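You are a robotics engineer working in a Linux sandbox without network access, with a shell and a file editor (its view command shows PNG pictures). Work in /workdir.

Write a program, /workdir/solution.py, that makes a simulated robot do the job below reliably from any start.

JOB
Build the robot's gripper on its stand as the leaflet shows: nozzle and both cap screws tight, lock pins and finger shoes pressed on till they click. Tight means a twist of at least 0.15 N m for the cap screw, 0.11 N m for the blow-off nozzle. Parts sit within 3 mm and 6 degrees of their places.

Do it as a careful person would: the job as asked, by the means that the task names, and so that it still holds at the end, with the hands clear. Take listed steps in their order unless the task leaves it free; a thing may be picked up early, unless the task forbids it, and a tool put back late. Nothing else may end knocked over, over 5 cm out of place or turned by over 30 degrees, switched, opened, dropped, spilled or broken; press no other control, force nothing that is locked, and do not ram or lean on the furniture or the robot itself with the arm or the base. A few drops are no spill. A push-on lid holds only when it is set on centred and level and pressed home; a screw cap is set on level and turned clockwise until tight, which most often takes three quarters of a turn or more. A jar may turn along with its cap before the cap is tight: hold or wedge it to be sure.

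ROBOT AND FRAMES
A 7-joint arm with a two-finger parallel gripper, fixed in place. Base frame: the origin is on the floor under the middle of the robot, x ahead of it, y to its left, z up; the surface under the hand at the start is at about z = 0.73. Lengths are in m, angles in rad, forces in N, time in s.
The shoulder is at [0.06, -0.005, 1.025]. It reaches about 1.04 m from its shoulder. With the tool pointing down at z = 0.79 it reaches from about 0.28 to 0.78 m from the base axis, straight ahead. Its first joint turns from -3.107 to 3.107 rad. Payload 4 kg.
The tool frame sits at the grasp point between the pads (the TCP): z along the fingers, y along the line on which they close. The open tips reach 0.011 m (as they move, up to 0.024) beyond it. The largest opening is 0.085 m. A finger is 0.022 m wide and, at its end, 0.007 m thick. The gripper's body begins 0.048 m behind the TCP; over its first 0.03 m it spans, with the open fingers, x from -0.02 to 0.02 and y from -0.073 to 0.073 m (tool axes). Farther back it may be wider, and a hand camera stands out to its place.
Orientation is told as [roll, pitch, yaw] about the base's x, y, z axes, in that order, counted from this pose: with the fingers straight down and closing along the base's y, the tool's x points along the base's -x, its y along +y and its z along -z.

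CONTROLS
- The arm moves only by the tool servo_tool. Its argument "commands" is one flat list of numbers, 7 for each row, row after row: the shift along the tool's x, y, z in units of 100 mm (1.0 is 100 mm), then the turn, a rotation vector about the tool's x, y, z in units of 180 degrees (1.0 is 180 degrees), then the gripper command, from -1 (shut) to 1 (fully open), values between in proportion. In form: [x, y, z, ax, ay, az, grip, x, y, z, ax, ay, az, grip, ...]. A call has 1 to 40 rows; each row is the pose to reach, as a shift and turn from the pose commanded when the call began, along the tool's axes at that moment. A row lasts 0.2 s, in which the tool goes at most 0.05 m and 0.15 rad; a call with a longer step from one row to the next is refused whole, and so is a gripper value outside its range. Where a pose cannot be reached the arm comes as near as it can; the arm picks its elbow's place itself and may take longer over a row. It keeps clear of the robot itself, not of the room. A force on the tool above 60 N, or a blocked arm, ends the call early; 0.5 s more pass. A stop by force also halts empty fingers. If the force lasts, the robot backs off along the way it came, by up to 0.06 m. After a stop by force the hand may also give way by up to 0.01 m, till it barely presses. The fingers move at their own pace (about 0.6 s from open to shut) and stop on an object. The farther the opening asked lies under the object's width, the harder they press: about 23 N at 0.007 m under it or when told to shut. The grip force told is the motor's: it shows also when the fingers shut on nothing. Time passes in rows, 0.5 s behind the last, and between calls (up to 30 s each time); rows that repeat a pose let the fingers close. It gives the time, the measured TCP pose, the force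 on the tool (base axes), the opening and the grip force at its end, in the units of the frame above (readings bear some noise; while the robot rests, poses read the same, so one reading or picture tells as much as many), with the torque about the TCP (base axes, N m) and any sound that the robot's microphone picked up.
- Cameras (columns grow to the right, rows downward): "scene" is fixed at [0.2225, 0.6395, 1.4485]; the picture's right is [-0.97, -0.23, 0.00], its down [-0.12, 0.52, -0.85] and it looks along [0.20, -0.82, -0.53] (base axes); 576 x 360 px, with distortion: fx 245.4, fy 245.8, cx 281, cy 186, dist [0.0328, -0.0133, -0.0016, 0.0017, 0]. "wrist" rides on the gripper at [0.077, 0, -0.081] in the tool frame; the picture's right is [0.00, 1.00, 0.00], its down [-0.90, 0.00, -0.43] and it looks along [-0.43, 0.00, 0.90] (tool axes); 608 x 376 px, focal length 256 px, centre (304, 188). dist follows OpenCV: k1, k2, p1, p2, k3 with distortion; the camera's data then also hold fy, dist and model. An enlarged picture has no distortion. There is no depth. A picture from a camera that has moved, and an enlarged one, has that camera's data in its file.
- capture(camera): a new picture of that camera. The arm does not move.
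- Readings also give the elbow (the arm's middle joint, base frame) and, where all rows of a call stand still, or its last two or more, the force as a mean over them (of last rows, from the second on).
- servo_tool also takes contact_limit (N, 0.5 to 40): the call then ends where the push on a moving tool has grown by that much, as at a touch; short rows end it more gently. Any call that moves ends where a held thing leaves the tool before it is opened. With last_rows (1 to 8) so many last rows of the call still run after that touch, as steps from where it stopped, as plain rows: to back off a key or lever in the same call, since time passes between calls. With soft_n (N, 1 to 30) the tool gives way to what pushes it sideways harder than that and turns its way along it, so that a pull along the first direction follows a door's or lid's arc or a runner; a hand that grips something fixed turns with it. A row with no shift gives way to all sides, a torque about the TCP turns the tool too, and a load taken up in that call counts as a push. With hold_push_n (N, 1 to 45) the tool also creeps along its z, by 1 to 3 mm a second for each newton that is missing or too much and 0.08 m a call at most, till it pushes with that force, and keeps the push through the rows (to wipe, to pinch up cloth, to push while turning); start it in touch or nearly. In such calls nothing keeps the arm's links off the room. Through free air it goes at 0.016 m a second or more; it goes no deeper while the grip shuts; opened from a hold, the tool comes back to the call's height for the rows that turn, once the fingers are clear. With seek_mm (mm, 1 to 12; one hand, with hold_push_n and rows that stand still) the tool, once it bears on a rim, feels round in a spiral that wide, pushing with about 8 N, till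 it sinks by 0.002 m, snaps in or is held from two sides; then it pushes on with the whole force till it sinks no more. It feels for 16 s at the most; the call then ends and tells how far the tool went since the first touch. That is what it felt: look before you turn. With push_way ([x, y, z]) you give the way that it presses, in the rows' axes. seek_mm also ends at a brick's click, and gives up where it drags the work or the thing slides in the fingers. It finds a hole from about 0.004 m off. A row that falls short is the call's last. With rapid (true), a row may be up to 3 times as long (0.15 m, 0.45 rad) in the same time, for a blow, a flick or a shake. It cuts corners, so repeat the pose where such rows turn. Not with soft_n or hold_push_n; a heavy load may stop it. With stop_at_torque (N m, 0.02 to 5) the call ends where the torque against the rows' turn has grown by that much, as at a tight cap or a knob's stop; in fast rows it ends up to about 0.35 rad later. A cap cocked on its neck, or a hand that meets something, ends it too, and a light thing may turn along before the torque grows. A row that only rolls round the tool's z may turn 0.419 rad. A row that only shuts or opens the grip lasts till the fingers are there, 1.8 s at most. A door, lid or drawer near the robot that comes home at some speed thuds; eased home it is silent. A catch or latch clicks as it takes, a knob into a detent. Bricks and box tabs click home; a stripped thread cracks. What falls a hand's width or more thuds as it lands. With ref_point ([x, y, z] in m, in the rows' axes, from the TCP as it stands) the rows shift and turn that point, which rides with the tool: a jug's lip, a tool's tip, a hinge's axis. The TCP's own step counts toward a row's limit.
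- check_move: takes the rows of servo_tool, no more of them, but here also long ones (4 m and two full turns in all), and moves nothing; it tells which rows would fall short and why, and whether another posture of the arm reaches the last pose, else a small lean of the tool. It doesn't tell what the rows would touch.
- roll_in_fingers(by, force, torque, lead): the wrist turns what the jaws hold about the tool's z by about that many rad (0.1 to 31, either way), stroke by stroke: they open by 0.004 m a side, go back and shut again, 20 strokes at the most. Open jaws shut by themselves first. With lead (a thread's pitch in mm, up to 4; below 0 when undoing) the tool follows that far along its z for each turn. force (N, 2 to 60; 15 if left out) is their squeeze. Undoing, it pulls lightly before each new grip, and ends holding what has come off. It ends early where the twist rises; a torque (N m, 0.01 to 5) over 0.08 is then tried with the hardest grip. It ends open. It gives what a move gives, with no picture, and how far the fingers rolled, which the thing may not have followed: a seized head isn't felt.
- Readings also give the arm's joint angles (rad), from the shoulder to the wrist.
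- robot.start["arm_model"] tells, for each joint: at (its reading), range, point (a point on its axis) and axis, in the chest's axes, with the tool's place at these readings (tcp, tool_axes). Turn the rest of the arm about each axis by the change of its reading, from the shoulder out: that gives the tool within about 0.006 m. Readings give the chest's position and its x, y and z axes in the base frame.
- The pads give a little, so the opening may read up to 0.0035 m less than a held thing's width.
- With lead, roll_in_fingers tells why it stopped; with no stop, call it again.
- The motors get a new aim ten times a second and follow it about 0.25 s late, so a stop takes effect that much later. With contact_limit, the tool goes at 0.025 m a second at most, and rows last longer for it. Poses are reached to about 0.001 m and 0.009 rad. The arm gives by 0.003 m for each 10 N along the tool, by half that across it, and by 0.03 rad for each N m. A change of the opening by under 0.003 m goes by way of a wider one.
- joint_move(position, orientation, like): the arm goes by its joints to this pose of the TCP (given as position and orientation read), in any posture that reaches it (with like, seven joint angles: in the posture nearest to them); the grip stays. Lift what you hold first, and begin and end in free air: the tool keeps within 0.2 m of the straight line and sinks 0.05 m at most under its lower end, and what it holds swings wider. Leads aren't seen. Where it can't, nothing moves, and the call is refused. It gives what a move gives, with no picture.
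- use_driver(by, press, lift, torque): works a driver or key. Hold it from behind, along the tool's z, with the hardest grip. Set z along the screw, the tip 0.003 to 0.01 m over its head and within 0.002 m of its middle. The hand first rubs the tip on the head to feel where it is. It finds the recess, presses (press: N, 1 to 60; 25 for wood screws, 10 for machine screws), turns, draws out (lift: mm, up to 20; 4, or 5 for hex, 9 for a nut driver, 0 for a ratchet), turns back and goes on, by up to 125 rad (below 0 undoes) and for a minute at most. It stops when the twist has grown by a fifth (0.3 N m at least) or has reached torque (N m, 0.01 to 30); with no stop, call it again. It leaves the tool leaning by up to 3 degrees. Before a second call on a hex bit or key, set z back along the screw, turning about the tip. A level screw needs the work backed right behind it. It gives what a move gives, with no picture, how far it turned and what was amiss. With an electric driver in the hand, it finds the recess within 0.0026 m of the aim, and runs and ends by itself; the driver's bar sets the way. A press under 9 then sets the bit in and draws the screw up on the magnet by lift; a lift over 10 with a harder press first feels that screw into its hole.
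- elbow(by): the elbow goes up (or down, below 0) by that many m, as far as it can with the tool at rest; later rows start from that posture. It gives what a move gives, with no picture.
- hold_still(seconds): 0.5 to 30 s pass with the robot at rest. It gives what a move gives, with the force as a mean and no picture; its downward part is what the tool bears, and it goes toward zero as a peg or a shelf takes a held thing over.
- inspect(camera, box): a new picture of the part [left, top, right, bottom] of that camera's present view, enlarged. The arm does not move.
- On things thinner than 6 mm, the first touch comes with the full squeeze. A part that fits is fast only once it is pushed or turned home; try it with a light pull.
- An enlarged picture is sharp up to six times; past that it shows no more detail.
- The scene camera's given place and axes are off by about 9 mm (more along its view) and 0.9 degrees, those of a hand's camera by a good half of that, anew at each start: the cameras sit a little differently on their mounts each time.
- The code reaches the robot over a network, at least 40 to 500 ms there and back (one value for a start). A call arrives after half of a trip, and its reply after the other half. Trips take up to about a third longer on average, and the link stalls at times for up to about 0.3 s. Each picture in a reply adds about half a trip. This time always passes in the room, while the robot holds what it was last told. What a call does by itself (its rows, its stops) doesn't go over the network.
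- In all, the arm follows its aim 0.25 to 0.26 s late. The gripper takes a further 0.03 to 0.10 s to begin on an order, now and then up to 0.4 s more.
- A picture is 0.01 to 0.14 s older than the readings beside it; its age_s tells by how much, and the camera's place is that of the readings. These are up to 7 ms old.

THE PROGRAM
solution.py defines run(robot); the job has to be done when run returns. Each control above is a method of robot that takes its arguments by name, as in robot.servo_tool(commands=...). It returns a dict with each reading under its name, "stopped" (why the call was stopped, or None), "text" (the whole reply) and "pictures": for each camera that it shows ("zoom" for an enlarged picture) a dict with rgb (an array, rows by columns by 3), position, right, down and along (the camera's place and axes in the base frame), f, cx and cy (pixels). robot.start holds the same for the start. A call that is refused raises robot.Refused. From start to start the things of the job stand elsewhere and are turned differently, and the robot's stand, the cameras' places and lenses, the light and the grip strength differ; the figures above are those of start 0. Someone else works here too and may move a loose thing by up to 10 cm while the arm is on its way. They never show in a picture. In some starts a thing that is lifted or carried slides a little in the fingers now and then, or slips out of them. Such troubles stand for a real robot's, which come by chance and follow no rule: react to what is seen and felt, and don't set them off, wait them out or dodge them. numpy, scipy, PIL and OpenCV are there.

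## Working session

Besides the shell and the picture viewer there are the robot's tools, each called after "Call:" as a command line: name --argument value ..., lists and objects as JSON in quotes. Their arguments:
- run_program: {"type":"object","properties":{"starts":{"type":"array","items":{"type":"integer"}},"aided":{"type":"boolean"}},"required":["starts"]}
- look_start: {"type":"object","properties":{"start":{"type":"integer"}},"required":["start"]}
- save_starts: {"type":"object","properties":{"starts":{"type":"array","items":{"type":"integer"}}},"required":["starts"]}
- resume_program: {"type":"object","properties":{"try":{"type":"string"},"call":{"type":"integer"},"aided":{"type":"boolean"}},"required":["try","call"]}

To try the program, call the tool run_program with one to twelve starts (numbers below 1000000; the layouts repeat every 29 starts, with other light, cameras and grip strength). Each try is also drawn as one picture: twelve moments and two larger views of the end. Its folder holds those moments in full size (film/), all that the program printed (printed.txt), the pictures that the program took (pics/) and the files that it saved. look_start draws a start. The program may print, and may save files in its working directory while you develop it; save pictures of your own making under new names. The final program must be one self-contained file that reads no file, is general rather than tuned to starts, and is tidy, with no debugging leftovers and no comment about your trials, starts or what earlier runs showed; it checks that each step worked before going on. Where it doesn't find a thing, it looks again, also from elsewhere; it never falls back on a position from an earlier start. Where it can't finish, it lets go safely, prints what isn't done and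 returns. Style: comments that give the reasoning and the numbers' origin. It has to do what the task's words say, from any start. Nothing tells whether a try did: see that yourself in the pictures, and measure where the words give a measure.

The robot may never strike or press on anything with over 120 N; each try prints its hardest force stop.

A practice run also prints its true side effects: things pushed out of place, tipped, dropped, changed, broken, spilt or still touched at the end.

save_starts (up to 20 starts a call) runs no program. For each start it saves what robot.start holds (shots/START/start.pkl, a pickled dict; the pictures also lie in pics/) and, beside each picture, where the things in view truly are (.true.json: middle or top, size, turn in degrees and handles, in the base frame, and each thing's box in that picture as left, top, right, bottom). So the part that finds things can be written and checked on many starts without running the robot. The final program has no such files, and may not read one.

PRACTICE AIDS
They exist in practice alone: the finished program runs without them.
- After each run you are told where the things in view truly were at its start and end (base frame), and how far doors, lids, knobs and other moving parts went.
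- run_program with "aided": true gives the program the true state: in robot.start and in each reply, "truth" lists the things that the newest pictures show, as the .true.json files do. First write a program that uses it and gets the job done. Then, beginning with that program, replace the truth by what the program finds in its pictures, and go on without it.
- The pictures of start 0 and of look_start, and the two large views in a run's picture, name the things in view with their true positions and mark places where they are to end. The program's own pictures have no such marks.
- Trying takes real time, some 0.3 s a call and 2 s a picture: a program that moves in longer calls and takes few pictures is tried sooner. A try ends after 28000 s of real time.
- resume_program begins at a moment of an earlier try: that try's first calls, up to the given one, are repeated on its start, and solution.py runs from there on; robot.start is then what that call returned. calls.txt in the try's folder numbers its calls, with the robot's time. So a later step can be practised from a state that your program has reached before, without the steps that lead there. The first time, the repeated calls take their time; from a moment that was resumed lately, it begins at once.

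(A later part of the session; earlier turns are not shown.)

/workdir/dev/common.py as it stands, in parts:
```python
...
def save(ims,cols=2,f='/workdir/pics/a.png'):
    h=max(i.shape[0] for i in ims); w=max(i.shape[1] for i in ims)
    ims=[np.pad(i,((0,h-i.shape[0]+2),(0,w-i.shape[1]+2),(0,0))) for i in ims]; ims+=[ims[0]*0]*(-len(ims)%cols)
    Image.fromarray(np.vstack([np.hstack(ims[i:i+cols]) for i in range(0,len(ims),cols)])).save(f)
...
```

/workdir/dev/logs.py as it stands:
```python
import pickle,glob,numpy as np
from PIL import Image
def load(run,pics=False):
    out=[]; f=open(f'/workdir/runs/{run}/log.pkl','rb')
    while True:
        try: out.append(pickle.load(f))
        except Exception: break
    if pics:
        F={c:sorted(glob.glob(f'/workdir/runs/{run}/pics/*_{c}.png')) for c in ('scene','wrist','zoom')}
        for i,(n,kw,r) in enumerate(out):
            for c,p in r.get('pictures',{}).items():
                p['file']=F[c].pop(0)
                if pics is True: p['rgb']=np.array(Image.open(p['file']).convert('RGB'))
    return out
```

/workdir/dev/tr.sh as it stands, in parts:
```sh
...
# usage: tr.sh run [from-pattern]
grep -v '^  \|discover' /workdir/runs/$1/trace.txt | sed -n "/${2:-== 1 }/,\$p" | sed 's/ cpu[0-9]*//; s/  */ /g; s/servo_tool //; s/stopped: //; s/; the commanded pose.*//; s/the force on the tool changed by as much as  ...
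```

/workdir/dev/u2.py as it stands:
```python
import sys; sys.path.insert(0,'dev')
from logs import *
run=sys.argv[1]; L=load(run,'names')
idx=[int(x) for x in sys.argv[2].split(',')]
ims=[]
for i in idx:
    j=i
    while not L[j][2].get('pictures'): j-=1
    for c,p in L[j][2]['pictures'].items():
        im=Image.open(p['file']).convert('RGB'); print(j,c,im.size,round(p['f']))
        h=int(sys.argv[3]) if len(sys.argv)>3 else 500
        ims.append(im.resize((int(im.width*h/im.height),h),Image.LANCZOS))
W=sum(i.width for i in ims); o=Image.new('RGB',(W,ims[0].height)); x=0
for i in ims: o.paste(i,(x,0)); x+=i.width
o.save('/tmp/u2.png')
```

```bash
cd /workdir; sed -n '/tightening/,$p' runs/022_start3/trace.txt | grep -v "commanded pose now lies\|discover" | sed 's/ cpu[0-9]*//; s/  */ /g' | cut -c1-190 | head -130
```

```text
[322 673s] == 5 tightening the screws
[328 683s] measure cap screw [-66. 1. 62.] b0.82 err [ 0. -1.1 -1.8] tilt 0/0
[328 683s] hex -1.3 (179.0, 794.0) -0.3
[334 693s] measure cap screw [66. -1. 64.] b0.96 err [ 0.6 -1.3 -0.4] tilt 0/0
[334 693s] hex -2.0 (178.0, 794.0) 0.0
[338 700s] measure hex key [230. 133. 65.] b0.72 err [-0.1 -1.2 -1.2] dyaw 0.1 tilt 0/0
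[338 700s] measure hex key [230. 133. 86.] b0.26 err [-0.1 -1.1 19.7] dyaw -0.5 tilt 0/0
[338 700s] plan 15/15 w72 o84/84 c0.1/0.1 at[ -0. -12.]
[346 714s] pick True width 72.0
[349 726s] press 2 False z 26.4 F [ 0.7 -0.7 2.3]
[349 726s] touch -1.6 [0.2 0. 0.8] -1.7 [ 0.7 -0.7 2.3]
[351 727s] sight 10 a0.27 [-0.6, -0.71, 0.0] hand-arm [0.03, -0.01, -0.1] err [ 0.8 -0.6 -1.4] dyaw -0.3 tilt 0/0
[353 729s] sight 25 a0.25 [-0.62, -0.76, 0.01] hand-arm [-0.13, -0.25, -0.13] err [ 1.1 -0.8 -1.4] dyaw -0.3 tilt 0/0
[353 729s] arc 58.7 4
[359 741s] enter (0, 0) 0 screw0 from [0.07, 0.03] to [-0.37, -0.31, -3.95] F [-0.7 -0.2 0.7] dyaw -0.2
[363 746s] enter (1, 0) 0 screw0 from [1.45, -0.36] to [1.55, -0.46, 0.85] F [-0.1 0.1 0.6] dyaw 0.3
[369 753s] enter (-1, 0) 0 screw0 from [-1.23, -0.67] to [-0.34, -0.17, -3.95] F [ 0. -1.5 0.4] dyaw -0.2
[374 759s] enter (0, 1) 0 screw0 from [-0.37, 1.53] to [-0.17, 1.33, 0.75] F [0.4 0. 0.1] dyaw 0.2
[379 766s] enter (0, -1) 0 screw0 from [-0.12, -1.34] to [-0.62, -0.24, -4.15] F [0.8 0.4 0.6] dyaw -0.3
[383 770s] enter (2, 0) 0 screw0 from [1.66, 0.35] to [2.22, -0.15, 0.95] F [-0.4 0.9 0.9] dyaw 0.2
[384 788s] . servo_tool {'hold_push_n': 8, 'seek_mm': 3} | the tool went since the first touch: [-0.0036, -0.0023, -0.0053] 
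[384 788s] press 8 False z 72.4 F [-2. -0.3 7.1]
[384 788s] seek -> [ 0.6 -1.2 -4.6]
[390 796s] enter (-2, 0) 0 screw0 from [-1.54, -0.16] to [-1.74, 0.06, -4.75] F [ 0.2 -1.1 0.6] dyaw -0.0
[395 802s] enter (0, 2) 0 screw1 from [-0.14, 2.23] to [-0.44, 2.03, -0.05] F [-0.8 -0.2 0.3] dyaw 0.2
[399 806s] enter (0, -2) 0 screw1 from [0.36, -1.77] to [-0.24, -3.07, 0.15] F [ 0.7 -0.7 -0.1] dyaw -0.2
[400 816s] . servo_tool {'hold_push_n': 8, 'seek_mm': 3} | the tool went since the first touch: [0.0006, -0.0047, -0.0156] | stopped in row 2: it sank and bears again, or is held from two si
[400 816s] press 8 False z 61.5 F [-0.5 -0.2 -0.2]
[400 816s] seek -> [ 0.9 -8.9 -15.5]
[406 824s] enter (0, 0) -6 screw1 from [0.31, -0.7] to [0.21, -0.5, -0.05] F [-0.6 0.6 -0.2] dyaw 0.1
[411 830s] enter (0, 0) 6 screw1 from [0.07, 0.09] to [-2.47, 0.14, -2.05] F [ 0. 0.5 -1.3] dyaw -0.3
[417 838s] enter (0, 0) -12 screw1 from [-0.3, 0.24] to [0.8, 0.84, -0.25] F [ 0.1 0.5 -0.8] dyaw 0.3
[423 846s] enter (0, 0) 12 screw1 from [0.0, 0.6] to [-0.67, 0.35, 0.05] F [-0.4 0.9 0. ] dyaw 0.1
[424 862s] . servo_tool {'hold_push_n': 8, 'seek_mm': 3} | the tool went since the first touch: [-0.0037, 0.0, -0.0055] | stopped in row 2: it sank and bears again, or is held from two sides
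[424 862s] press 8 False z 71.5 F [-0.3 0.1 0.9]
[424 862s] seek -> [-4.9 1.2 -5.5]
[429 868s] enter (0, 0) -20 screw12 from [-0.25, -0.46] to [1.25, -1.57, -0.75] F [ 0. -0.8 0.2] dyaw 0.2
[433 874s] enter (0, 0) 30 screw12 from [0.06, 0.35] to [-0.44, 1.45, -0.75] F [0.1 0.5 0.2] dyaw -0.1
[434 886s] . servo_tool {'hold_push_n': 8, 'seek_mm': 3} | the tool went since the first touch: [0.0015, 0.0051, -0.0159] | stopped in row 2: it sank and bears again, or is held from two sid
[434 886s] press 8 False z 60.5 F [ 0.2 -0.4 0.2]
[434 886s] seek -> [ -0.1 5.7 -16.5]
[438 893s] enter stroke 0 from [0.34, 0.13] to [-0.66, -0.37, -1.45] F [-1.1 -0.7 -0.4] dyaw -0.0
[439 898s] . servo_tool {'hold_push_n': 8, 'seek_mm': 2} | the tool went since the first touch: [0.0016, 0.0024, -0.0155] | stopped in row 2: it sank and bears again, or is held from two sid
[439 898s] press 8 False z 60.1 F [-0.1 -1.1 1.4]
[439 898s] seek -> [ 1.5 1.9 -16.9]
[440 904s] turned True to 240.0 tip [ -0.2 0.9 -17.2] F [ 0. 1.5 -0.2] T [0.18, 0.0, 0.04] q [0.55, 0.84, 0.8, 1.26, -0.32, 1.25, -1.5]
[443 908s] stroke 0 total 4.2 truth (163.0, 794.0) key yaw 178.7 err [-0.4 -6. -2.1] dyaw -0.3 tilt 0/5
[446 919s] enter stroke 1 from [-0.04, -0.59] to [-2.34, -0.79, -6.92] F [-0.3 0.1 -0.1] dyaw 0.0
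[447 926s] turned True to 243.8 tip [-0.2 0.5 -8.8] F [-0.3 0.2 -0.3] T [0.01, -0.02, 0.0] q [0.56, 0.84, 0.83, 1.25, -0.33, 1.27, -1.49]
[450 929s] stroke 1 total 8.4 truth (163.0, 794.0) key yaw 178.6 err [-0.3 -5.7 -1.4] dyaw 0.6 tilt 0/6
[453 940s] enter stroke 2 from [-0.46, 0.48] to [-0.18, -0.21, -7.97] F [ 1.9 -0.1 0. ] dyaw 0.1
[454 947s] turned True to 243.8 tip [ -0.8 1. -10.7] F [-0.6 -0.1 -0.3] T [0.01, -0.01, 0.02] q [0.58, 0.85, 0.85, 1.26, -0.34, 1.27, -1.48]
[457 949s] stroke 2 total 12.7 truth (163.0, 794.0) key yaw 178.9 err [-0.8 -6. -1.6] dyaw -0.1 tilt 0/6
[460 961s] enter stroke 3 from [-0.26, -0.59] to [0.54, -0.69, -8.03] F [-0.5 0.1 -0.6] dyaw 0.0
[461 968s] turned True to 243.9 tip [ -0.7 -1. -11.1] F [ 1.2 -0.3 -2.1] T [0.03, -0.01, 0.02] q [0.59, 0.86, 0.88, 1.26, -0.37, 1.28, -1.46]
[464 970s] stroke 3 total 17.0 truth (163.0, 794.0) key yaw 178.7 err [-0.2 -6.6 -1.6] dyaw -0.3 tilt 0/5
[466 980s] enter stroke 4 from [-0.46, -0.39] to [-0.95, 0.66, -7.18] F [ 0.4 -0.3 -0.8] dyaw -0.2
[467 987s] turned True to 244.0 tip [ 0.8 -0.8 -11. ] F [ 0. -0.4 -1. ] T [-0.01, -0.01, 0.01] q [0.59, 0.87, 0.9, 1.26, -0.38, 1.28, -1.45]
[470 990s] stroke 4 total 21.2 truth (163.0, 794.0) key yaw 178.7 err [-0.1 -7. -2.1] dyaw -0.3 tilt 0/5
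[472 1000s] enter stroke 5 from [-0.26, 0.09] to [-1.26, -0.51, -7.63] F [ 0.3 -0.5 -0.5] dyaw -0.2
[473 1007s] turned True to 243.9 tip [ 1.4 0.1 -11.5] F [-0.1 -0.5 -0.7] T [-0.02, 0.0, -0.02] q [0.6, 0.88, 0.93, 1.25, -0.42, 1.29, -1.43]
[476 1010s] stroke 5 total 25.5 truth (163.0, 794.0) key yaw 178.7 err [-0.3 -6.7 -1.7] dyaw -0.3 tilt 0/6
[479 1021s] enter stroke 6 from [0.18, 0.35] to [1.08, 0.65, -7.68] F [-0.2 0.2 -0.2] dyaw -0.1
[480 1028s] turned True to 243.9 tip [ 0.5 -0.6 -13.5] F [-0.7 0.2 -0.8] T [-0.01, 0.0, 0.0] q [0.61, 0.89, 0.95, 1.26, -0.42, 1.29, -1.43]
[483 1030s] stroke 6 total 29.7 truth (163.0, 794.0) key yaw 178.6 err [-0.2 -6.9 -1. ] dyaw -0.4 tilt 0/6
[485 1041s] enter stroke 7 from [0.06, 0.34] to [0.06, 0.14, -8.04] F [-0.3 0.1 -0.3] dyaw -0.2
[486 1050s] turned True to 91.7 tip [ 0.1 0.9 -13.6] F [ 0.6 -0.6 -0.3] T [0.01, -0.02, -0.03] q [-0.12, 0.61, -0.02, 1.49, -0.28, 0.93, 1.26]
[487 1058s] turned True to 183.2 tip [ 0.6 0.7 -15.1] F [ 0.7 0. -1.4] T [0.01, 0.03, 0.0] q [0.53, 0.64, 0.67, 1.58, -0.3, 0.82, -0.42]
[488 1064s] turned True to 243.9 tip [ 0.5 -1.3 -14.5] F [-0.2 -1.1 0.2] T [-0.01, 0.0, -0.01] q [0.62, 0.9, 0.97, 1.26, -0.45, 1.29, -1.4]
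[491 1067s] stroke 7 total 34.0 truth (163.0, 794.0) key yaw 178.7 err [ 0.1 -7.5 -1.8] dyaw -0.3 tilt 0/6
[494 1079s] enter stroke 8 from [0.25, -0.58] to [-1.35, 0.64, -7.29] F [-0.5 -0.5 -0.5] dyaw -0.1
[495 1087s] turned True to 91.5 tip [ 0.3 0.1 -14.1] F [-0.2 0.5 -0.1] T [-0.03, -0.01, 0.01] q [-0.11, 0.62, 0.0, 1.48, -0.3, 0.94, 1.28]
[496 1096s] turned True to 183.3 tip [ 1.1 1.3 -14.4] F [-0.9 -0.5 -1.3] T [0.0, 0.0, 0.0] q [0.55, 0.65, 0.7, 1.58, -0.33, 0.83, -0.4]
[497 1102s] turned True to 243.8 tip [ 1. 0.3 -14.8] F [-0.5 0.2 -0.1] T [-0.01, -0.04, 0.01] q [0.63, 0.91, 1.0, 1.26, -0.48, 1.3, -1.39]
[500 1105s] stroke 8 total 38.2 truth (163.0, 794.0) key yaw 178.6 err [ 0.1 -7.3 -1.2] dyaw -0.4 tilt 0/6
[503 1116s] enter stroke 9 from [0.44, -0.19] to [1.04, -0.89, -8.65] F [-0.8 -0.8 -1.5] dyaw -0.0
[504 1125s] turned True to 91.5 tip [ 0.9 -0. -16.5] F [-0.1 -0.1 -0.9] T [0.0, -0.01, -0.01] q [-0.09, 0.62, 0.03, 1.49, -0.32, 0.93, 1.29]
[505 1134s] turned True to 183.1 tip [ 0.1 0.5 -16.8] F [-0.3 -0.1 2.4] T [0.0, 0.03, 0.0] q [0.56, 0.65, 0.71, 1.59, -0.34, 0.83, -0.4]
[506 1140s] turned True to 243.9 tip [ -0.6 1.6 -17.8] F [ 0.2 0.9 -0.7] T [0.1, -0.01, -0.01] q [0.63, 0.91, 1.01, 1.27, -0.48, 1.3, -1.38]
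[509 1142s] stroke 9 total 42.5 truth (163.0, 794.0) key yaw 178.8 err [-0.4 -7.4 -1. ] dyaw -0.2 tilt 0/6
[513 1155s] enter stroke 10 from [-0.53, 0.33] to [-0.03, -0.17, -7.1] F [-0.1 -0.5 0.1] dyaw -0.1
[514 1164s] turned True to 91.7 tip [ -0.8 1. -15.8] F [ 0.8 -0.2 -0.5] T [0.02, 0.04, 0.02] q [-0.07, 0.62, 0.08, 1.49, -0.35, 0.94, 1.32]
[515 1173s] turned True to 183.1 tip [ -0.6 0.7 -16.5] F [-0.5 -0.7 2.5] T [-0.04, 0.08, 0.05] q [0.57, 0.66, 0.75, 1.58, -0.37, 0.84, -0.37]
[516 1179s] turned True to 244.1 tip [ 1.3 -0.2 -15.3] F [-0.4 -0.4 -1.5] T [-0.03, 0.02, 0.02] q [0.64, 0.92, 1.04, 1.26, -0.51, 1.31, -1.37]
[519 1181s] stroke 10 total 46.8 truth (163.0, 794.0) key yaw 178.7 err [ 0.3 -7.7 -1.4] dyaw -0.3 tilt 0/6
[520 1183s] arc -2.0 4
[526 1198s] enter stroke 0 from [0.06, 0.18] to [1.06, -0.72, -8.75] F [ 0.3 0.5 -0.7] dyaw -0.1
[527 1205s] turned True to 244.1 tip [ 0.4 0.7 -9.7] F [ 1. 0.2 -0.3] T [0.06, -0.04, 0.02] q [0.26, 1.11, 1.24, 0.92, -0.78, 1.75, -2.1]
[530 1208s] stroke 0 total 4.3 truth (179.0, 794.0) key yaw 118.2 err [-5.9 -3.6 -0.9] dyaw 0.2 tilt 0/5
[534 1220s] enter stroke 1 from [0.7, 0.2] to [-1.1, 0.6, -8.41] F [-0.2 0.3 -0.9] dyaw -0.0
[535 1227s] turned True to 243.9 tip [ 0.2 0.8 -9.9] F [ 0.6 0.8 -0.5] T [0.06, -0.04, 0.01] q [0.26, 1.12, 1.27, 0.93, -0.8, 1.76, -2.08]
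[538 1230s] stroke 1 total 8.5 truth (179.0, 794.0) key yaw 117.9 err [-5.7 -4. -0.7] dyaw -0.1 tilt 0/5
[541 1241s] enter stroke 2 from [-0.21, -0.03] to [-0.51, 0.77, -7.76] F [-0.7 0.1 -0.7] dyaw -0.1
[542 1248s] turned True to 244.0 tip [ 0.6 0.7 -9.4] F [ 2.3 0.5 -0.4] T [0.11, -0.09, 0.0] q [0.26, 1.12, 1.28, 0.93, -0.81, 1.76, -2.08]
[545 1251s] stroke 2 total 12.8 truth (179.0, 794.0) key yaw 117.9 err [-6.3 -4.3 -0.9] dyaw -0.1 tilt 0/5
[549 1264s] enter stroke 3 from [0.35, -0.25] to [-0.85, -1.95, -8.11] F [-1.3 0.1 -0.7] dyaw -0.3
[550 1271s] turned True to 243.8 tip [ 0.7 1.2 -11.8] F [ 0.7 1.9 -0.4] T [-0.05, -0.04, 0.04] q [0.26, 1.13, 1.28, 0.94, -0.82, 1.76, -2.07]
[553 1273s] stroke 3 total 17.0 truth (179.0, 794.0) key yaw 118.0 err [-5.8 -3.9 -0.5] dyaw -0.0 tilt 0/4
[557 1286s] enter stroke 4 from [-0.4, -0.0] to [0.6, 0.3, -7.37] F [-0.3 -0.2 -1. ] dyaw -0.3
[558 1293s] turned True to 243.8 tip [ 0.3 1.1 -11.9] F [0.2 1.9 0.1] T [0.19, -0.07, 0.0] q [0.26, 1.13, 1.3, 0.93, -0.84, 1.77, -2.06]
[561 1296s] stroke 4 total 21.3 truth (179.0, 794.0) key yaw 118.1 err [-6.6 -4.1 -0.1] dyaw 0.1 tilt 0/4
[565 1309s] enter stroke 5 from [-0.81, 0.49] to [0.01, -0.25, -6.92] F [ 0.1 -0.5 -0.1] dyaw -0.1
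[566 1316s] turned True to 243.9 tip [ 1.2 -0.5 -11.8] F [ 1.3 -0.8 -0.5] T [-0.02, -0.13, -0.01] q [0.27, 1.13, 1.3, 0.94, -0.83, 1.76, -2.07]
[569 1318s] stroke 5 total 25.5 truth (179.0, 794.0) key yaw 118.0 err [-5.7 -3.8 -0.7] dyaw 0.0 tilt 0/4
[573 1331s] enter stroke 6 from [-0.57, -0.23] to [-0.67, -0.23, -7.87] F [-0.6 -0.7 -0.3] dyaw -0.1
[574 1338s] turned True to 244.0 tip [ 0.7 0.8 -14.1] F [ 0.9 1.2 -0.2] T [0.14, -0.09, -0.01] q [0.27, 1.14, 1.32, 0.94, -0.85, 1.77, -2.06]
[577 1340s] stroke 6 total 29.8 truth (179.0, 794.0) key yaw 117.9 err [-6.2 -4.3 -0.6] dyaw -0.1 tilt 0/4
[579 1351s] enter stroke 7 from [0.58, 0.56] to [1.36, 0.78, -8.22] F [ 0. -0.4 -0.8] dyaw 0.0
[580 1359s] turned True to 91.6 tip [ 1.1 0. -15.5] F [ 0.6 0.2 -0.7] T [0.0, 0.0, -0.03] q [0.2, 0.63, 0.71, 1.62, -0.64, 0.84, 0.68]
[581 1368s] turned True to 183.1 tip [ -0.3 -0.1 -14.9] F [ 0.2 -0.1 -0.1] T [-0.01, 0.03, 0.02] q [0.48, 0.99, 1.25, 1.31, -0.69, 1.3, -1.02]
[582 1374s] turned True to 244.0 tip [ 0.3 0.8 -15.1] F [ 0.2 -0.8 -0.8] T [0.01, -0.01, 0.02] q [0.27, 1.14, 1.32, 0.94, -0.84, 1.77, -2.07]
[585 1377s] stroke 7 total 34.1 truth (179.0, 794.0) key yaw 117.8 err [-6.5 -4.1 -0.4] dyaw -0.2 tilt 0/4
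[589 1389s] enter stroke 8 from [0.24, -0.19] to [0.94, 0.51, -7.48] F [ 0.1 0.5 -0.4] dyaw -0.2
[590 1398s] turned True to 91.4 tip [ 0. 0.5 -14.3] F [-0.3 0.4 -0.6] T [-0.01, 0.02, 0.0] q [0.21, 0.64, 0.72, 1.61, -0.65, 0.85, 0.69]
[591 1407s] turned True to 183.1 tip [ 0.1 -0.2 -14.1] F [-0.6 -0.9 -1. ] T [-0.1, -0.01, -0.02] q [0.48, 1.0, 1.25, 1.3, -0.69, 1.31, -1.02]
[592 1413s] turned True to 243.7 tip [ 0.7 0.9 -15.4] F [0.9 1. 0.1] T [0.08, -0.07, 0.02] q [0.28, 1.15, 1.34, 0.95, -0.87, 1.78, -2.05]
[595 1415s] stroke 8 total 38.3 truth (179.0, 794.0) key yaw 118.1 err [-6.4 -4.5 -0.7] dyaw 0.1 tilt 0/4
[599 1428s] enter stroke 9 from [0.3, -0.1] to [0.7, -0.7, -7.23] F [ 0.2 0.5 -0.4] dyaw 0.2
[600 1437s] turned True to 91.6 tip [ 2.1 0.8 -15.1] F [-0.3 0.1 -0.3] T [0.02, 0.08, 0.0] q [0.22, 0.64, 0.73, 1.61, -0.66, 0.85, 0.69]
[601 1446s] turned True to 183.3 tip [ -0.5 0. -15.2] F [ 0.4 -1.1 1.4] T [-0.04, -0.01, 0.0] q [0.49, 1.0, 1.26, 1.31, -0.7, 1.31, -1.02]
[602 1452s] turned True to 243.9 tip [ 1. 1.4 -15.3] F [0.9 0.7 2. ] T [0.14, -0.1, -0.02] q [0.27, 1.15, 1.34, 0.94, -0.87, 1.78, -2.05]
[605 1454s] stroke 9 total 42.6 truth (179.0, 794.0) key yaw 118.1 err [-6.4 -4.1 -0.7] dyaw 0.1 tilt 0/4
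[608 1466s] enter stroke 10 from [0.26, -0.02] to [0.76, -0.42, -6.78] F [-0.4 -0.3 2.5] dyaw 0.0
[609 1474s] turned True to 91.6 tip [ 0.8 0.1 -15.3] F [ 0.8 -0.4 0.8] T [0.0, -0.04, -0.01] q [0.23, 0.64, 0.75, 1.61, -0.67, 0.86, 0.7]
[610 1483s] turned True to 183.3 tip [ 0.3 -0.1 -15.1] F [-0.7 0.1 5.6] T [0.01, 0.04, -0.03] q [0.49, 1.01, 1.27, 1.3, -0.71, 1.32, -1.01]
[611 1489s] turned True to 243.8 tip [ 0.9 0.5 -15.4] F [0.4 1.4 3.1] T [0.1, 0.04, 0.0] q [0.27, 1.16, 1.35, 0.93, -0.87, 1.78, -2.05]
[614 1492s] stroke 10 total 46.8 truth (179.0, 794.0) key yaw 118.0 err [-6.3 -4.2 -0.3] dyaw -0.0 tilt 0/4
[620 1510s] press 2 False z 27.9 F [ 0.2 -0.6 2.6]
[620 1510s] touch -0.2 [ 1.2 -0.5 1.6] -0.1 [ 0.2 -0.6 2.6]
[622 1512s] sight 10 a0.09 [0.15, -1.45, 0.01] hand-arm [0.11, 0.04, 0.01] err [5.9 3. 0.1] dyaw 0.0 tilt 0/4
```

```bash
cd /workdir; sed -n '/tightening/,$p' runs/022_start16/trace.txt | grep -v "commanded pose now lies\|discover" | sed 's/ cpu[0-9]*//; s/  */ /g; s/ q \[.*//' | cut -c1-150 | head -125
```

```text
[198 421s] == 5 tightening the screws
[202 427s] measure cap screw [-67. -0. 63.] b0.87 err [-0.8 0.5 -1.6] tilt 0/2
[202 427s] hex -9.5 (-130.0, 795.0) 0.5
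[206 434s] measure cap screw [65. 1. 66.] b0.93 err [-1.2 -0.4 -3.1] tilt 0/2
[206 434s] hex 0.6 (-59.0, 799.0) -0.4
[210 440s] measure hex key [230. 133. 67.] b0.61 err [-1.1 -0.4 0.9] dyaw -0.0 tilt 0/0
[210 440s] measure hex key [232. 130. 97.] b0.03 err [-3.3 -2.4 31.1] dyaw 0.0 tilt 0/0
[210 440s] plan 22/22 w72 o84/84 c0.4/0.1 at[ 0. -12.]
[219 458s] pick True width 72.2
[222 468s] press 2 False z 28.9 F [-0.3 -0.6 1.6]
[222 468s] touch 0.9 [ 0.8 0.9 -0.3] 0.9 [-0.3 -0.6 1.6]
[224 470s] sight 10 a0.15 [-1.07, 0.27, 0.0] hand-arm [-0.26, 0.06, 0.09] err [-0.9 -1.1 1.3] dyaw -0.1 tilt 0/0
[226 472s] sight 25 a0.18 [0.31, 0.38, 0.0] hand-arm [0.01, 0.29, 0.1] err [-0.3 -0.1 1. ] dyaw -0.1 tilt 0/0
[226 472s] arc 170.5 3
[231 483s] enter (0, 0) 0 screw0 from [0.51, 0.43] to [0.21, -0.07, -3.72] F [-0.2 -0.2 0.4] dyaw -0.3
[237 491s] enter (1, 0) 0 screw0 from [0.88, 0.35] to [0.42, -0.03, -3.84] F [-0.5 -1.8 0.6] dyaw 0.2
[243 499s] enter (-1, 0) 0 screw0 from [-1.55, -0.23] to [-0.23, 0.16, -3.73] F [ 0. -1. 0.8] dyaw 0.2
[248 507s] enter (0, 1) 0 screw0 from [-0.45, 0.8] to [-0.2, 0.35, -3.63] F [1.2 0.3 0.3] dyaw 0.2
[254 515s] enter (0, -1) 0 screw0 from [-0.33, -0.26] to [-0.08, -0.28, -3.9] F [0.2 1.2 0.8] dyaw -0.3
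[259 521s] enter (2, 0) 0 screw0 from [1.83, -0.17] to [1.95, -0.68, 0.85] F [0.4 1. 1.1] dyaw 0.2
[260 538s] . servo_tool {'hold_push_n': 8, 'seek_mm': 3} | the tool went since the first touch: [-0.0044, -0.0043, -0.0055] 
[260 538s] press 8 False z 72.6 F [1.6 3. 7. ]
[260 538s] seek -> [-1.3 -0.1 -4.4]
[265 545s] enter (-2, 0) 0 screw0 from [-1.65, 0.24] to [-1.15, -0.26, -4.37] F [ 1.5 -1.2 2.5] dyaw 0.1
[271 553s] enter (0, 2) 0 screw0 from [1.2, 1.29] to [1.85, 1.57, 0.44] F [0.7 0.7 0.2] dyaw 0.0
[277 560s] enter (0, -2) 0 screw0 from [0.22, -2.32] to [0.32, -2.32, 0.46] F [-0.5 -0.3 0.7] dyaw 0.2
[278 578s] . servo_tool {'hold_push_n': 8, 'seek_mm': 3} | the tool went since the first touch: [-0.0045, 0.0017, -0.0052] 
[278 578s] press 8 False z 72.3 F [1. 2.1 7.4]
[278 578s] seek -> [-1.7 -0. -4.7]
[283 584s] enter (0, 0) -6 screw0 from [-0.21, -0.25] to [0.09, -0.55, 0.25] F [ 0.5 -0.3 1.3] dyaw 0.1
[288 591s] enter (0, 0) 6 screw0 from [-0.19, 0.09] to [-1.36, -0.45, -4.55] F [-0.4 -1.7 -0.2] dyaw 0.0
[293 598s] enter (0, 0) -12 screw0 from [-0.2, -0.39] to [0.3, -0.39, 0.1] F [0.3 0.2 1.1] dyaw -0.1
[297 604s] enter (0, 0) 12 screw0 from [-0.25, -0.16] to [-1.39, -0.08, -1.03] F [-0.8 -0.9 0.3] dyaw -0.3
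[298 621s] . servo_tool {'hold_push_n': 8, 'seek_mm': 3} | the tool went since the first touch: [-0.0015, -0.0013, -0.0008] 
[298 621s] press 8 False z 74.9 F [0.4 2.2 5.5]
[298 621s] seek -> [-1.1 -0. -2.1]
[304 629s] enter (0, 0) -20 screw3 from [-0.39, 0.2] to [-0.69, -0.4, -3.26] F [ 0.4 0.9 -2.6] dyaw 0.6
[308 635s] enter (0, 0) 30 screw-10 from [-0.31, 0.12] to [-0.68, 0.09, -1.23] F [-0.2 -0.3 0. ] dyaw -0.0
[309 652s] . servo_tool {'hold_push_n': 8, 'seek_mm': 3} | the tool went since the first touch: [0.0006, -0.0012, -0.0002] 
[309 652s] press 8 False z 75.3 F [-2.1 0.2 5.8]
[309 652s] seek -> [ 0.2 -0.5 -1.7]
[315 661s] enter stroke 0 from [0.13, 0.01] to [0.03, -0.89, -2.25] F [-0.3 -0.2 -1. ] dyaw 0.3
[316 679s] . servo_tool {'hold_push_n': 8, 'seek_mm': 2} | the tool went since the first touch: [0.0008, 0.0008, -0.0002] 
[316 679s] press 8 False z 71.7 F [-1.4 -0.8 7.7]
[316 679s] seek -> [ 0.9 0.4 -5.3]
[317 684s] turned True to 163.7 tip [-0.5 -0.9 -5.7] F [-1.1 0.5 8.5] T [-0.05, 0.13, -0.04]
[320 686s] stroke 0 total 2.9 truth (53.0, 794.0) key yaw -8.5 err [-1.2 -1.2 -0.5] dyaw 0.5 tilt 0/0
[323 696s] enter stroke 1 from [-0.09, 0.41] to [0.6, 1.3, -1.82] F [ 0.9 1.9 -0.7] dyaw 0.1
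[324 713s] . servo_tool {'hold_push_n': 8, 'seek_mm': 2} | the tool went since the first touch: [-0.0005, 0.0008, 0.0] 
[324 713s] press 8 False z 71.4 F [ 0.1 -0.1 8.3]
[324 713s] seek -> [ 0.2 0.4 -5.1]
[325 719s] turned True to 182.7 tip [-0.6 -0.1 -6.3] F [ 1.9 -0.4 6.2] T [-0.04, -0.13, -0.03]
[328 721s] stroke 1 total 6.0 truth (-126.0, 793.0) key yaw -8.6 err [-0.9 -0.5 -1.1] dyaw 0.4 tilt 0/0
[331 731s] enter stroke 2 from [0.19, 0.13] to [0.79, -1.47, -0.21] F [-0.2 -0.5 1.2] dyaw 0.2
[332 748s] . servo_tool {'hold_push_n': 8, 'seek_mm': 2} | the tool went since the first touch: [-0.0015, -0.0029, -0.0051] 
[332 748s] press 8 False z 70.8 F [2.1 1.7 7. ]
[332 748s] seek -> [ 0.2 1.7 -5. ]
[333 748s] . servo_tool {'stop_at_torque': 0.2} | row 1 steps farther than a row can; nothing moved
[333 748s] !! TROUBLE Refused: row 1 steps farther than a row can; nothing moved
[336 755s] hold [-3.3 -0.1 0.1] 0.9deg err [-1.3 -0.9 -2. ] dyaw 0.0 tilt 1/1
[341 765s] . servo_tool {'hold_push_n': 10, 'seek_mm': 4} | the tool went since the first touch: [0.0011, 0.0012, -0.0093] | stopped in row 2: it sank
[341 765s] press 10 False z 15.0 F [-0.8 0.4 -0.1]
[341 765s] lowered [ 0. -0.7 -2.1] F [-0.8 0.4 -0.1]
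[343 768s] == 5 tightening the screws
[347 776s] measure cap screw [-67. -1. 62.] b0.87 err [-1.2 0.4 -0.7] tilt 0/2
[347 776s] hex -6.6 (-127.0, 793.0) 0.4
[351 782s] measure cap screw [65. 1. 66.] b0.92 err [-0.6 -0.6 -2.7] tilt 0/2
[351 782s] hex 1.4 (-59.0, 799.0) 0.4
[355 789s] measure hex key [-218. -58. 78.] b0.68 err [-0.6 0. -0.6] dyaw 0.2 tilt 0/0
[355 789s] measure hex key [-218. -58. 78.] b0.68 err [-0.6 0. -0.6] dyaw 0.2 tilt 0/0
[355 789s] plan 0/0 w18 o30/30 c0.1/0.0 at[ 0. -12.]
[362 802s] pick True width 18.0
[365 812s] press 2 False z 27.4 F [0.8 0.9 2.1]
[365 812s] touch -0.5 [ 0.1 -0.1 0.1] -0.6 [0.8 0.9 2.1]
[367 813s] sight 10 a0.50 [0.62, -0.06, -0.0] hand-arm [0.18, -0.01, -0.12] err [-0.3 0.2 -0.1] dyaw 0.2 tilt 0/0
[369 815s] sight 25 a0.47 [0.52, -0.04, -0.0] hand-arm [0.0, -0.21, 0.26] err [-0.5 0. -0.7] dyaw 0.2 tilt 0/0
[369 815s] arc 293.4 4
[375 828s] enter (0, 0) 0 screw0 from [0.52, 0.17] to [0.42, -0.16, -5.05] F [ 0.8 -0.5 -0.4] dyaw 0.1
[380 835s] enter (1, 0) 0 screw0 from [1.42, 0.57] to [0.35, -0.31, -5.15] F [-0.3 0.5 2.7] dyaw 0.0
[385 842s] enter (-1, 0) 0 screw0 from [-0.77, 0.47] to [-0.54, -0.09, -5.25] F [-0.1 -1. 0.1] dyaw 0.1
[389 848s] enter (0, 1) 0 screw0 from [-0.27, 1.47] to [-0.33, -0.1, -5.15] F [ 0.9 -1.5 2.7] dyaw 0.0
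[394 856s] enter (0, -1) 0 screw0 from [0.03, -0.93] to [-0.33, -0.46, -5.25] F [-0.6 1.2 0.1] dyaw 0.1
[399 862s] enter (2, 0) 0 screw0 from [1.62, 0.22] to [1.77, -0.67, -0.44] F [0.5 0.3 0.7] dyaw 0.1
[400 879s] . servo_tool {'hold_push_n': 8, 'seek_mm': 3} | the tool went since the first touch: [-0.0034, -0.0035, -0.0049] 
[400 879s] press 8 False z 71.6 F [-0.2 1.9 7.5]
[400 879s] seek -> [-0.9 -0. -5.4]
[406 887s] enter (-2, 0) 0 screw0 from [-1.45, -0.41] to [-0.97, -0.16, -5.45] F [0.7 0.2 1. ] dyaw -0.0
[412 896s] enter (0, 2) 0 screw0 from [0.25, 1.29] to [0.55, 2.36, -0.45] F [0.1 0.1 0.2] dyaw -0.0
[417 902s] enter (0, -2) 0 screw0 from [0.33, -2.14] to [-0.5, -1.74, -0.35] F [-0.8 -0.5 0.5] dyaw -0.0
[418 919s] . servo_tool {'hold_push_n': 8, 'seek_mm': 3} | the tool went since the first touch: [-0.0041, 0.0006, -0.0052] 
[418 919s] press 8 False z 71.4 F [ 0.3 -0.5 7. ]
[418 919s] seek -> [-1. 0. -5.6]
[423 926s] enter (0, 0) -6 screw2 from [0.11, -0.46] to [-0.89, -0.11, -5.55] F [-1.1 -0.9 2.2] dyaw 0.1
[428 933s] enter (0, 0) 6 screw2 from [0.02, -0.46] to [-0.93, -0.58, -4.35] F [-1.7 1.5 3.3] dyaw -0.1
[434 942s] enter (0, 0) -12 screw2 from [-0.58, -0.27] to [-0.83, -0.11, -2.25] F [-0.1 -0.2 0.6] dyaw 0.0
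[438 947s] enter (0, 0) 12 screw2 from [-0.0, 0.07] to [-0.4, -0.38, -2.35] F [-0.2 0.2 0.2] dyaw -0.1
[439 965s] . servo_tool {'hold_push_n': 8, 'seek_mm': 3} | the tool went since the first touch: [0.002, 0.0038, -0.0037] 
[439 965s] press 8 False z 70.9 F [0.3 0. 6.6]
[439 965s] seek -> [-0.1 -0.1 -6.1]
[445 973s] enter (0, 0) -20 screw10 from [-0.12, -0.77] to [-0.39, -0.07, -2.35] F [-0.5 -0.1 0.4] dyaw -0.4
[450 981s] enter (0, 0) 30 screw10 from [0.22, -0.05] to [0.02, 0.25, -2.55] F [-0.3 -0.3 0.3] dyaw -0.1
[451 999s] . servo_tool {'hold_push_n': 8, 'seek_mm': 3} | the tool went since the first touch: [0.001, -0.0007, -0.0002] 
[451 999s] press 8 False z 74.4 F [-0.3 0.6 7.9]
[451 999s] seek -> [ 1.2 -0.3 -2.6]
[457 1008s] enter stroke 0 from [0.14, -0.27] to [0.01, -1.32, -6.13] F [ 0.1 -1.4 2.2] dyaw 0.2
[458 1015s] turned True to 251.0 tip [ 0.8 1.1 -7.1] F [-0.7 2.2 0.8] T [0.32, -0.1, 0.01]
[461 1018s] stroke 0 total 4.4 truth (-4.0, 793.0) key yaw 53.4 err [-0.3 -0.2 -0.2] dyaw 0.4 tilt 1/2
[464 1029s] enter stroke 1 from [0.07, 0.09] to [0.57, -1.16, -3.16] F [ 0.5 -1. -0.5] dyaw -0.2
[465 1036s] turned True to 243.7 tip [ 1.1 1.5 -4.3] F [ 0.8 1. -0.7] T [0.12, -0.08, 0.0]
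[468 1038s] stroke 1 total 8.6 truth (-123.0, 792.0) key yaw 53.6 err [-0.3 0.4 -1. ] dyaw -0.4 tilt 1/1
[472 1051s] enter stroke 2 from [-0.15, 0.44] to [0.15, 0.77, -0.94] F [-0.3 -0.2 0. ] dyaw 0.5
[473 1068s] . servo_tool {'hold_push_n': 8, 'seek_mm': 2} | the tool went since the first touch: [-0.0028, -0.0009, -0.0047] 
[473 1068s] press 8 False z 69.6 F [-0.9 2.9 6.6]
[473 1068s] seek -> [-0.4 -1.5 -5.7]
[474 1068s] . servo_tool {'stop_at_torque': 0.2} | row 1 steps farther than a row can; nothing moved
[474 1068s] !! TROUBLE Refused: row 1 steps farther than a row can; nothing moved
[477 1077s] hold [0. 0. 0.] 0.0deg err [-1.1 0.1 -0.8] dyaw 0.0 tilt 0/1
[480 1083s] lowered [-1. -0.5 -0.9] F [-0.9 0.6 3. ]
[482 1087s] == 5 tightening the screws
[486 1096s] measure cap screw [-67. -1. 62.] b0.90 err [-1. 0.3 -0.4] tilt 0/2
[486 1096s] hex -2.5 (-122.0, 792.0) -0.5
[490 1103s] measure cap screw [65. 2. 62.] b0.87 err [-0.8 -0.3 -6.9] tilt 0/2
[490 1103s] hex 2.6 (-58.0, 799.0) 0.6
[494 1110s] measure hex key [-175. -56. 78.] b0.68 err [-0.6 1.8 -0.5] dyaw -0.0 tilt 3/2
[494 1110s] measure hex key [-175. -56. 78.] b0.68 err [-0.6 1.9 -0.5] dyaw -0.0 tilt 3/2
```

```bash
cd /workdir; sed -n '/^\[494 /,$p' runs/022_start16/trace.txt | grep -v "commanded pose now lies\|discover\|enter (\|press 8\|servo_tool {'hold" | sed 's/ cpu[0-9]*//; s/  */ /g; s/ q \[.*//' | cut -c1-140 | head -75
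```

```text
[494 1110s] measure hex key [-175. -56. 78.] b0.68 err [-0.6 1.8 -0.5] dyaw -0.0 tilt 3/2
[494 1110s] measure hex key [-175. -56. 78.] b0.68 err [-0.6 1.9 -0.5] dyaw -0.0 tilt 3/2
[494 1110s] plan 3/0 w18 o30/30 c0.2/0.0 at[ 0. -12.]
[501 1122s] pick True width 18.2
[504 1131s] press 2 False z 27.3 F [-0.7 -0.7 2.1]
[504 1131s] touch -0.7 [-0.3 -0.7 0.3] -0.7 [-0.7 -0.7 2.1]
[506 1133s] sight 10 a0.58 [1.95, 1.24, -0.0] hand-arm [0.05, -0.0, 0.2] err [ 0. 0.8 -0.1] dyaw -0.1 tilt 0/1
[508 1134s] sight 25 a0.60 [1.89, 1.22, -0.0] hand-arm [0.26, 0.08, -0.01] err [-0.2 0.5 -0.2] dyaw -0.1 tilt 0/1
[508 1134s] arc 297.5 4
[555 1220s] seek -> [ 1. 1.4 -6.7]
[577 1268s] seek -> [ 0.6 1. -6.8]
[590 1304s] seek -> [ 1.5 0.6 -3.7]
[594 1310s] enter stroke 0 from [-0.38, 0.23] to [0.89, -0.4, -7.07] F [ 1.1 -0.4 0.8] dyaw -0.1
[595 1317s] turned True to 245.0 tip [-0.2 1.5 -7.6] F [0. 0.7 1.8] T [0.1, 0.05, -0.01]
[598 1320s] stroke 0 total 4.3 truth (0.0, 791.0) key yaw 57.4 err [-0.4 0.4 -0.4] dyaw 0.4 tilt 0/1
[600 1330s] enter stroke 1 from [-0.49, 0.1] to [0.82, -0.46, -6.92] F [ 0.8 -1.9 1.9] dyaw -0.1
[601 1337s] turned True to 244.0 tip [-0.1 1.6 -8.6] F [0. 1.1 2.9] T [0.1, 0.07, 0.02]
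[604 1340s] stroke 1 total 8.5 truth (120.0, 791.0) key yaw 57.4 err [-1.2 -0.2 -0.2] dyaw 0.4 tilt 0/1
[607 1351s] enter stroke 2 from [-0.4, 0.37] to [-0.63, -0.97, -1.97] F [ 0.1 0.4 -0.1] dyaw -0.3
[608 1369s] seek -> [ 1.2 -0.1 -7. ]
[609 1376s] turned True to 243.2 tip [-0.3 1.6 -9.6] F [-1.2 1.1 8.3] T [-0.02, 0.12, -0.01]
[612 1378s] stroke 2 total 12.8 truth (-118.0, 790.0) key yaw 58.2 err [-0.8 0.1 0.1] dyaw 0.2 tilt 0/1
[616 1391s] enter stroke 3 from [0.26, -0.71] to [-1.94, 0.59, -2.03] F [-1. -0.1 0.6] dyaw 0.2
[617 1408s] seek -> [ 1.3 -0.3 -7.2]
[618 1415s] turned True to 244.0 tip [ -0.7 1.5 -10.6] F [2.7 1.1 5. ] T [0.07, -0.22, 0.02]
[621 1418s] stroke 3 total 17.0 truth (0.0, 789.0) key yaw 57.3 err [-1.4 0. -0.8] dyaw 0.3 tilt 1/1
[623 1428s] enter stroke 4 from [0.2, 0.58] to [-0.94, -0.03, -2.28] F [-0.2 0. -1.4] dyaw 0.1
[624 1446s] seek -> [ 0.8 0.3 -7.3]
[625 1452s] turned True to 245.0 tip [ -0.6 0.8 -11.6] F [1. 0.6 4.8] T [0.05, -0.05, -0.04]
[628 1455s] stroke 4 total 21.3 truth (120.0, 788.0) key yaw 56.4 err [-0.8 0.7 -0.6] dyaw 0.4 tilt 1/1
[631 1467s] enter stroke 5 from [-0.07, -0.48] to [0.74, 0.07, -6.73] F [ 0.2 1.1 -0.3] dyaw 0.1
[632 1474s] turned True to 243.6 tip [ -0.9 0.8 -11.6] F [ 1.9 1.1 -1. ] T [0.18, -0.13, 0.04]
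[635 1477s] stroke 5 total 25.6 truth (-119.0, 787.0) key yaw 57.7 err [-1.4 0. -0.9] dyaw -0.3 tilt 0/1
[638 1488s] enter stroke 6 from [0.1, -0.14] to [0.51, -0.08, -7.18] F [0.9 0.6 0.2] dyaw -0.1
[639 1490s] . servo_tool {'stop_at_torque': 0.2} | stopped in row 4: the torque grew by the amount asked; the commanded pose is now the meas
[639 1490s] turned False to 22.8 tip [ 1.1 -0.3 -12.4] F [0.6 0.7 0.1] T [0.04, -0.04, 0.0]
[640 1492s] more -86.1 T [0.07, -0.16, 0.01] F [ 2.6 1. -0.3]
[641 1493s] more -87.0 T [-0.18, -0.27, 0.1] F [ 1.9 -0.4 -1. ]
[642 1495s] more -88.0 T [-0.15, -0.36, 0.26] F [ 2.6 -1.1 -1.1]
[643 1496s] more -89.2 T [-0.11, -0.25, 0.25] F [ 2.7 -0.6 -1.3]
[644 1498s] more -90.2 T [-0.1, -0.31, 0.22] F [ 2.9 0.9 -1. ]
[645 1499s] more -91.3 T [-0.1, -0.27, 0.16] F [1.3 0.8 0.8]
[648 1502s] stroke 6 total 26.0 truth (-143.0, 787.0) key yaw -87.9 err [-1.2 -0.7 -0.9] dyaw 0.1 tilt 0/0
[649 1504s] arc 302.6 4
[655 1515s] enter stroke 0 from [0.2, 0.14] to [-0.54, 0.43, -0.56] F [-1.8 0.4 -0.3] dyaw 0.5
[656 1532s] seek -> [ 1.7 -0.2 -0.9]
[660 1536s] enter stroke 0 from [-0.23, -0.08] to [0.46, 0.15, -0.87] F [0.5 0. 1. ] dyaw 1.1
[661 1554s] seek -> [ 1. -0.1 -1. ]
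[666 1560s] enter stroke 0 from [0.54, -0.11] to [-0.07, -0.07, -1.07] F [ 0.7 -1.1 0.5] dyaw 0.8
[667 1577s] seek -> [-1.7 -0.1 -0.8]
[673 1584s] enter stroke 0 from [-0.46, -0.1] to [-0.6, 0.1, -0.86] F [-1.1 -0.3 0.6] dyaw 0.9
[674 1601s] seek -> [ 0.7 0.3 -1. ]
[676 1602s] !! TROUBLE <run_path>.Trouble: no entry
[680 1614s] hold [0. 0. 0.] 0.0deg err [-1. -0.6 -1.1] dyaw -0.0 tilt 0/1
[684 1621s] lowered [-0.1 -1.3 -0.9] F [-0.6 -3.1 1.5]
[686 1625s] == 5 tightening the screws
[690 1632s] measure cap screw [-67. -0. 56.] b0.95 err [-1. -0.2 -0.5] tilt 0/2
[690 1632s] hex -23.2 (-142.0, 787.0) -1.2
[694 1640s] measure cap screw [65. 1. 65.] b0.90 err [-1. 0.1 -4.3] tilt 0/2
[694 1640s] hex -2.5 (-63.0, 799.0) 0.5
[698 1647s] measure hex key [-172. -63. 91.] b0.24 err [-0.8 -0.5 12. ] dyaw 1.7 tilt 2/6
[698 1647s] measure hex key [-172. -63. 79.] b0.68 err [-0.9 0.1 -0.5] dyaw 0.1 tilt 5/6
[698 1647s] plan 5/0 w18 o30/30 c0.2/0.0 at[ 0. -12.]
[706 1664s] pick True width 18.2
[709 1673s] press 2 False z 27.8 F [-1.1 0. 2.2]
[709 1673s] touch -0.2 [-0.2 -0.8 0.5] -0.2 [-1.1 0. 2.2]
[711 1674s] sight 10 a0.62 [0.54, 0.33, 0.0] hand-arm [0.14, 0.11, 0.33] err [-0.6 0.1 -0.7] dyaw -0.1 tilt 0/0
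[713 1676s] sight 25 a0.60 [0.45, 0.33, 0.0] hand-arm [0.48, 0.27, 0.0] err [-0.8 -0.1 -0.8] dyaw -0.1 tilt 0/0
[713 1676s] arc 276.8 4
[790 1794s] enter stroke 0 from [0.02, 0.33] to [-0.0, -0.44, -8.45] F [-0.7 -0.8 0.5] dyaw -0.1
[791 1796s] . servo_tool {'stop_at_torque': 0.2} | stopped in row 3: the torque grew by the amount asked; the commanded pose is now the meas
[791 1796s] turned False to 11.4 tip [ 1. -0.9 -10.5] F [ 0.4 0.5 -0.9] T [0.03, 0.06, 0.0]
[792 1797s] more -95.9 T [-0.2, -0.06, -0.02] F [ 0.5 -1. 0. ]
[793 1799s] more -96.8 T [-0.18, -0.05, -0.05] F [ 0.2 -1.4 0.1]
[794 1800s] more -98.4 T [-0.27, -0.07, 0.02] F [ 0. -2. 0.]
```

```bash
cd /workdir; sed -n '/== 3/,/tightening/p' runs/022_start3/trace.txt | grep -v "commanded pose now lies\|discover" | sed 's/ cpu[0-9]*//; s/  */ /g' | cut -c1-170 | head -60; python3 dev/u2.py 022_start3 351,353 376; cp /tmp/u2.png /tmp/u3.png;  python3 dev/u2.py 022_start16 224,367 376; python3 -c "
from PIL import Image
a=Image.open('/tmp/u3.png');b=Image.open('/tmp/u2.png');o=Image.new('RGB',(a.width,752));o.paste(a,(0,0));o.paste(b,(0,376));o.save('/tmp/u2.png')"
```

```text
[118 272s] == 3 mounting the left screw
[124 283s] measure cap screw [145. -88. 12.] b0.75 err [-0.1 -0.6 -0.7] tilt 0/0
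[124 283s] plan 0/0 w13 o25/25 c0.0/0.2 at[-4. -4.]
[132 298s] pick True width 11.9
[134 305s] hold [0. 0. 0.] 0.0deg err [-0.4 -0.3 -0.3] tilt 0/1
[138 312s] lowered [-0.3 0.6 2.7] F [ 1. -0.1 -0.3]
[146 326s] measure cap screw [-66. -0. 67.] b0.89 err [-0.3 -0.1 -0.4] tilt 0/6
[146 326s] !! TROUBLE <run_path>.Trouble: the cap screw is not seen at its place
[148 330s] == 3 mounting the left screw
[152 336s] measure gripper body [ 2. -10. 79.] b0.71 err [-0. -1.3 -1.1] dyaw -0.0 tilt 0/0
[156 342s] measure cap screw [-66. -0. 67.] b0.90 err [-0.2 0.2 0.4] tilt 0/6
[156 342s] plan 0/0 w13 o25/25 c0.2/0.3 at[ 4. -4.]
[164 360s] pick True width 11.3
[166 362s] hold [-0.4 -0.1 2.5] 1.2deg err [-0.6 -0.4 -0.7] tilt 1/1
[170 374s] . servo_tool {'hold_push_n': 10, 'seek_mm': 4} | the tool went since the first touch: [-0.0033, 0.0026, -0.0104] | stopped in row 2: it sank and bears again, o
[170 374s] press 10 False z 50.9 F [ 0.3 -0.4 0.4]
[170 374s] lowered [-3.3 2.5 -0.1] F [ 0.3 -0.4 0.4]
[176 384s] measure cap screw [-66. -1. 64.] b0.91 err [-0.5 -0.9 0.2] tilt 0/0
[176 384s] !! TROUBLE <run_path>.Trouble: the cap screw is not seen at its place
[178 388s] == 3 mounting the left screw
[182 394s] measure gripper body [ 1. -11. 80.] b0.74 err [ 0.5 -1.2 -0.9] dyaw 0.2 tilt 0/0
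[188 404s] measure cap screw [-66. -1. 64.] b0.93 err [-0.4 -1. -0.1] tilt 0/0
[188 404s] measure cap screw [-66. -1. 64.] b0.94 err [-0.4 -1. -0. ] tilt 0/0
[188 404s] plan 0/0 w13 o25/25 c0.2/0.2 at[ 4. -4.]
[195 420s] pick True width 11.6
[197 422s] hold [0. 0. 0.] 0.0deg err [-0.1 -0.5 0.2] tilt 0/0
[201 430s] lowered [0.7 0.1 0.6] F [0.2 1.4 4.7]
[207 440s] measure cap screw [-66. -2. 64.] b0.93 err [ 0.4 -1. 0.3] tilt 0/0
[207 440s] == 4 mounting the right screw
[213 452s] measure cap screw [ 34. -169. 12.] b0.70 err [-0.3 -1. -0.6] tilt 0/0
[213 452s] plan 0/0 w13 o25/25 c0.0/0.2 at[-4. -4.]
[222 469s] pick False width 24.3
[226 474s] measure cap screw [ 35. -170. 13.] b0.00 err [ 25.4 -44.9 8.1] tilt 0/79
[238 494s] measure cap screw [ -10. -195. 5.] b0.72 err [-0.3 -0.6 0.1] tilt 78/79
[242 500s] measure cap screw [ -10. -195. 5.] b0.72 err [-0.4 -0.6 0.4] tilt 78/79
[242 500s] plan 13/65 w13 o25/25 c0.2/1.9 at[ 0. -2.]>0/0 w13 o25/25 c0.0/0.2 at[-4. -4.]
[251 518s] pick True width 12.7
[255 529s] hold [0. 0. 0.] 0.0deg err [-0.7 -0.5 0.3] tilt 0/2
[260 537s] lowered [ 0.2 1. -3.5] F [-0.4 -1.9 0.6]
[268 557s] measure cap screw [-175. -58. 29.] b0.96 err [ 0.3 -1.2 -0.9] tilt 0/0
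[268 557s] plan 0/0 w13 o25/25 c0.0/0.2 at[-4. -4.]
[276 572s] pick True width 12.9
[280 581s] hold [0. 0. 0.] 0.0deg err [ 0. -1.2 -0.4] tilt 0/0
[285 605s] . servo_tool {'hold_push_n': 10, 'seek_mm': 4} | the tool went since the first touch: [-0.0068, 0.002, -0.0041] 
[285 605s] press 10 False z 49.7 F [-2.8 -3.6 8.2]
[285 605s] lowered [-5.5 0.7 -1.3] F [-2.8 -3.6 8.2]
[291 616s] measure cap screw [66. -2. 66.] b0.91 err [-0.2 -1.1 1.5] tilt 0/0
[291 616s] !! TROUBLE <run_path>.Trouble: the cap screw is not seen at its place
[293 620s] == 4 mounting the right screw
[297 625s] measure gripper body [ 0. -11. 79.] b0.76 err [ 0.3 -0.6 -1.2] dyaw 0.3 tilt 0/0
[301 631s] measure cap screw [66. -2. 64.] b0.95 err [-0.3 -0.9 -0.2] tilt 0/0
[301 631s] measure cap screw [66. -2. 63.] b0.94 err [-0.3 -0.9 -0.6] tilt 0/0
[301 631s] plan 0/0 w13 o25/25 c0.2/0.2 at[-7. -4.]
[309 650s] pick True width 11.4
[311 652s] hold [0. 0. 0.] 0.0deg err [-0.1 0.9 0.1] tilt 1/13
[314 659s] lowered [0.4 0.4 0.8] F [ 0.2 1.6 -5.7]
[322 673s] measure cap screw [66. -2. 64.] b0.97 err [ 0.4 -1.2 0.4] tilt 0/0
[322 673s] == 5 tightening the screws
351 zoom (608, 376) 2412
353 zoom (608, 376) 2412
224 zoom (608, 376) 2412
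367 zoom (608, 376) 2412
```

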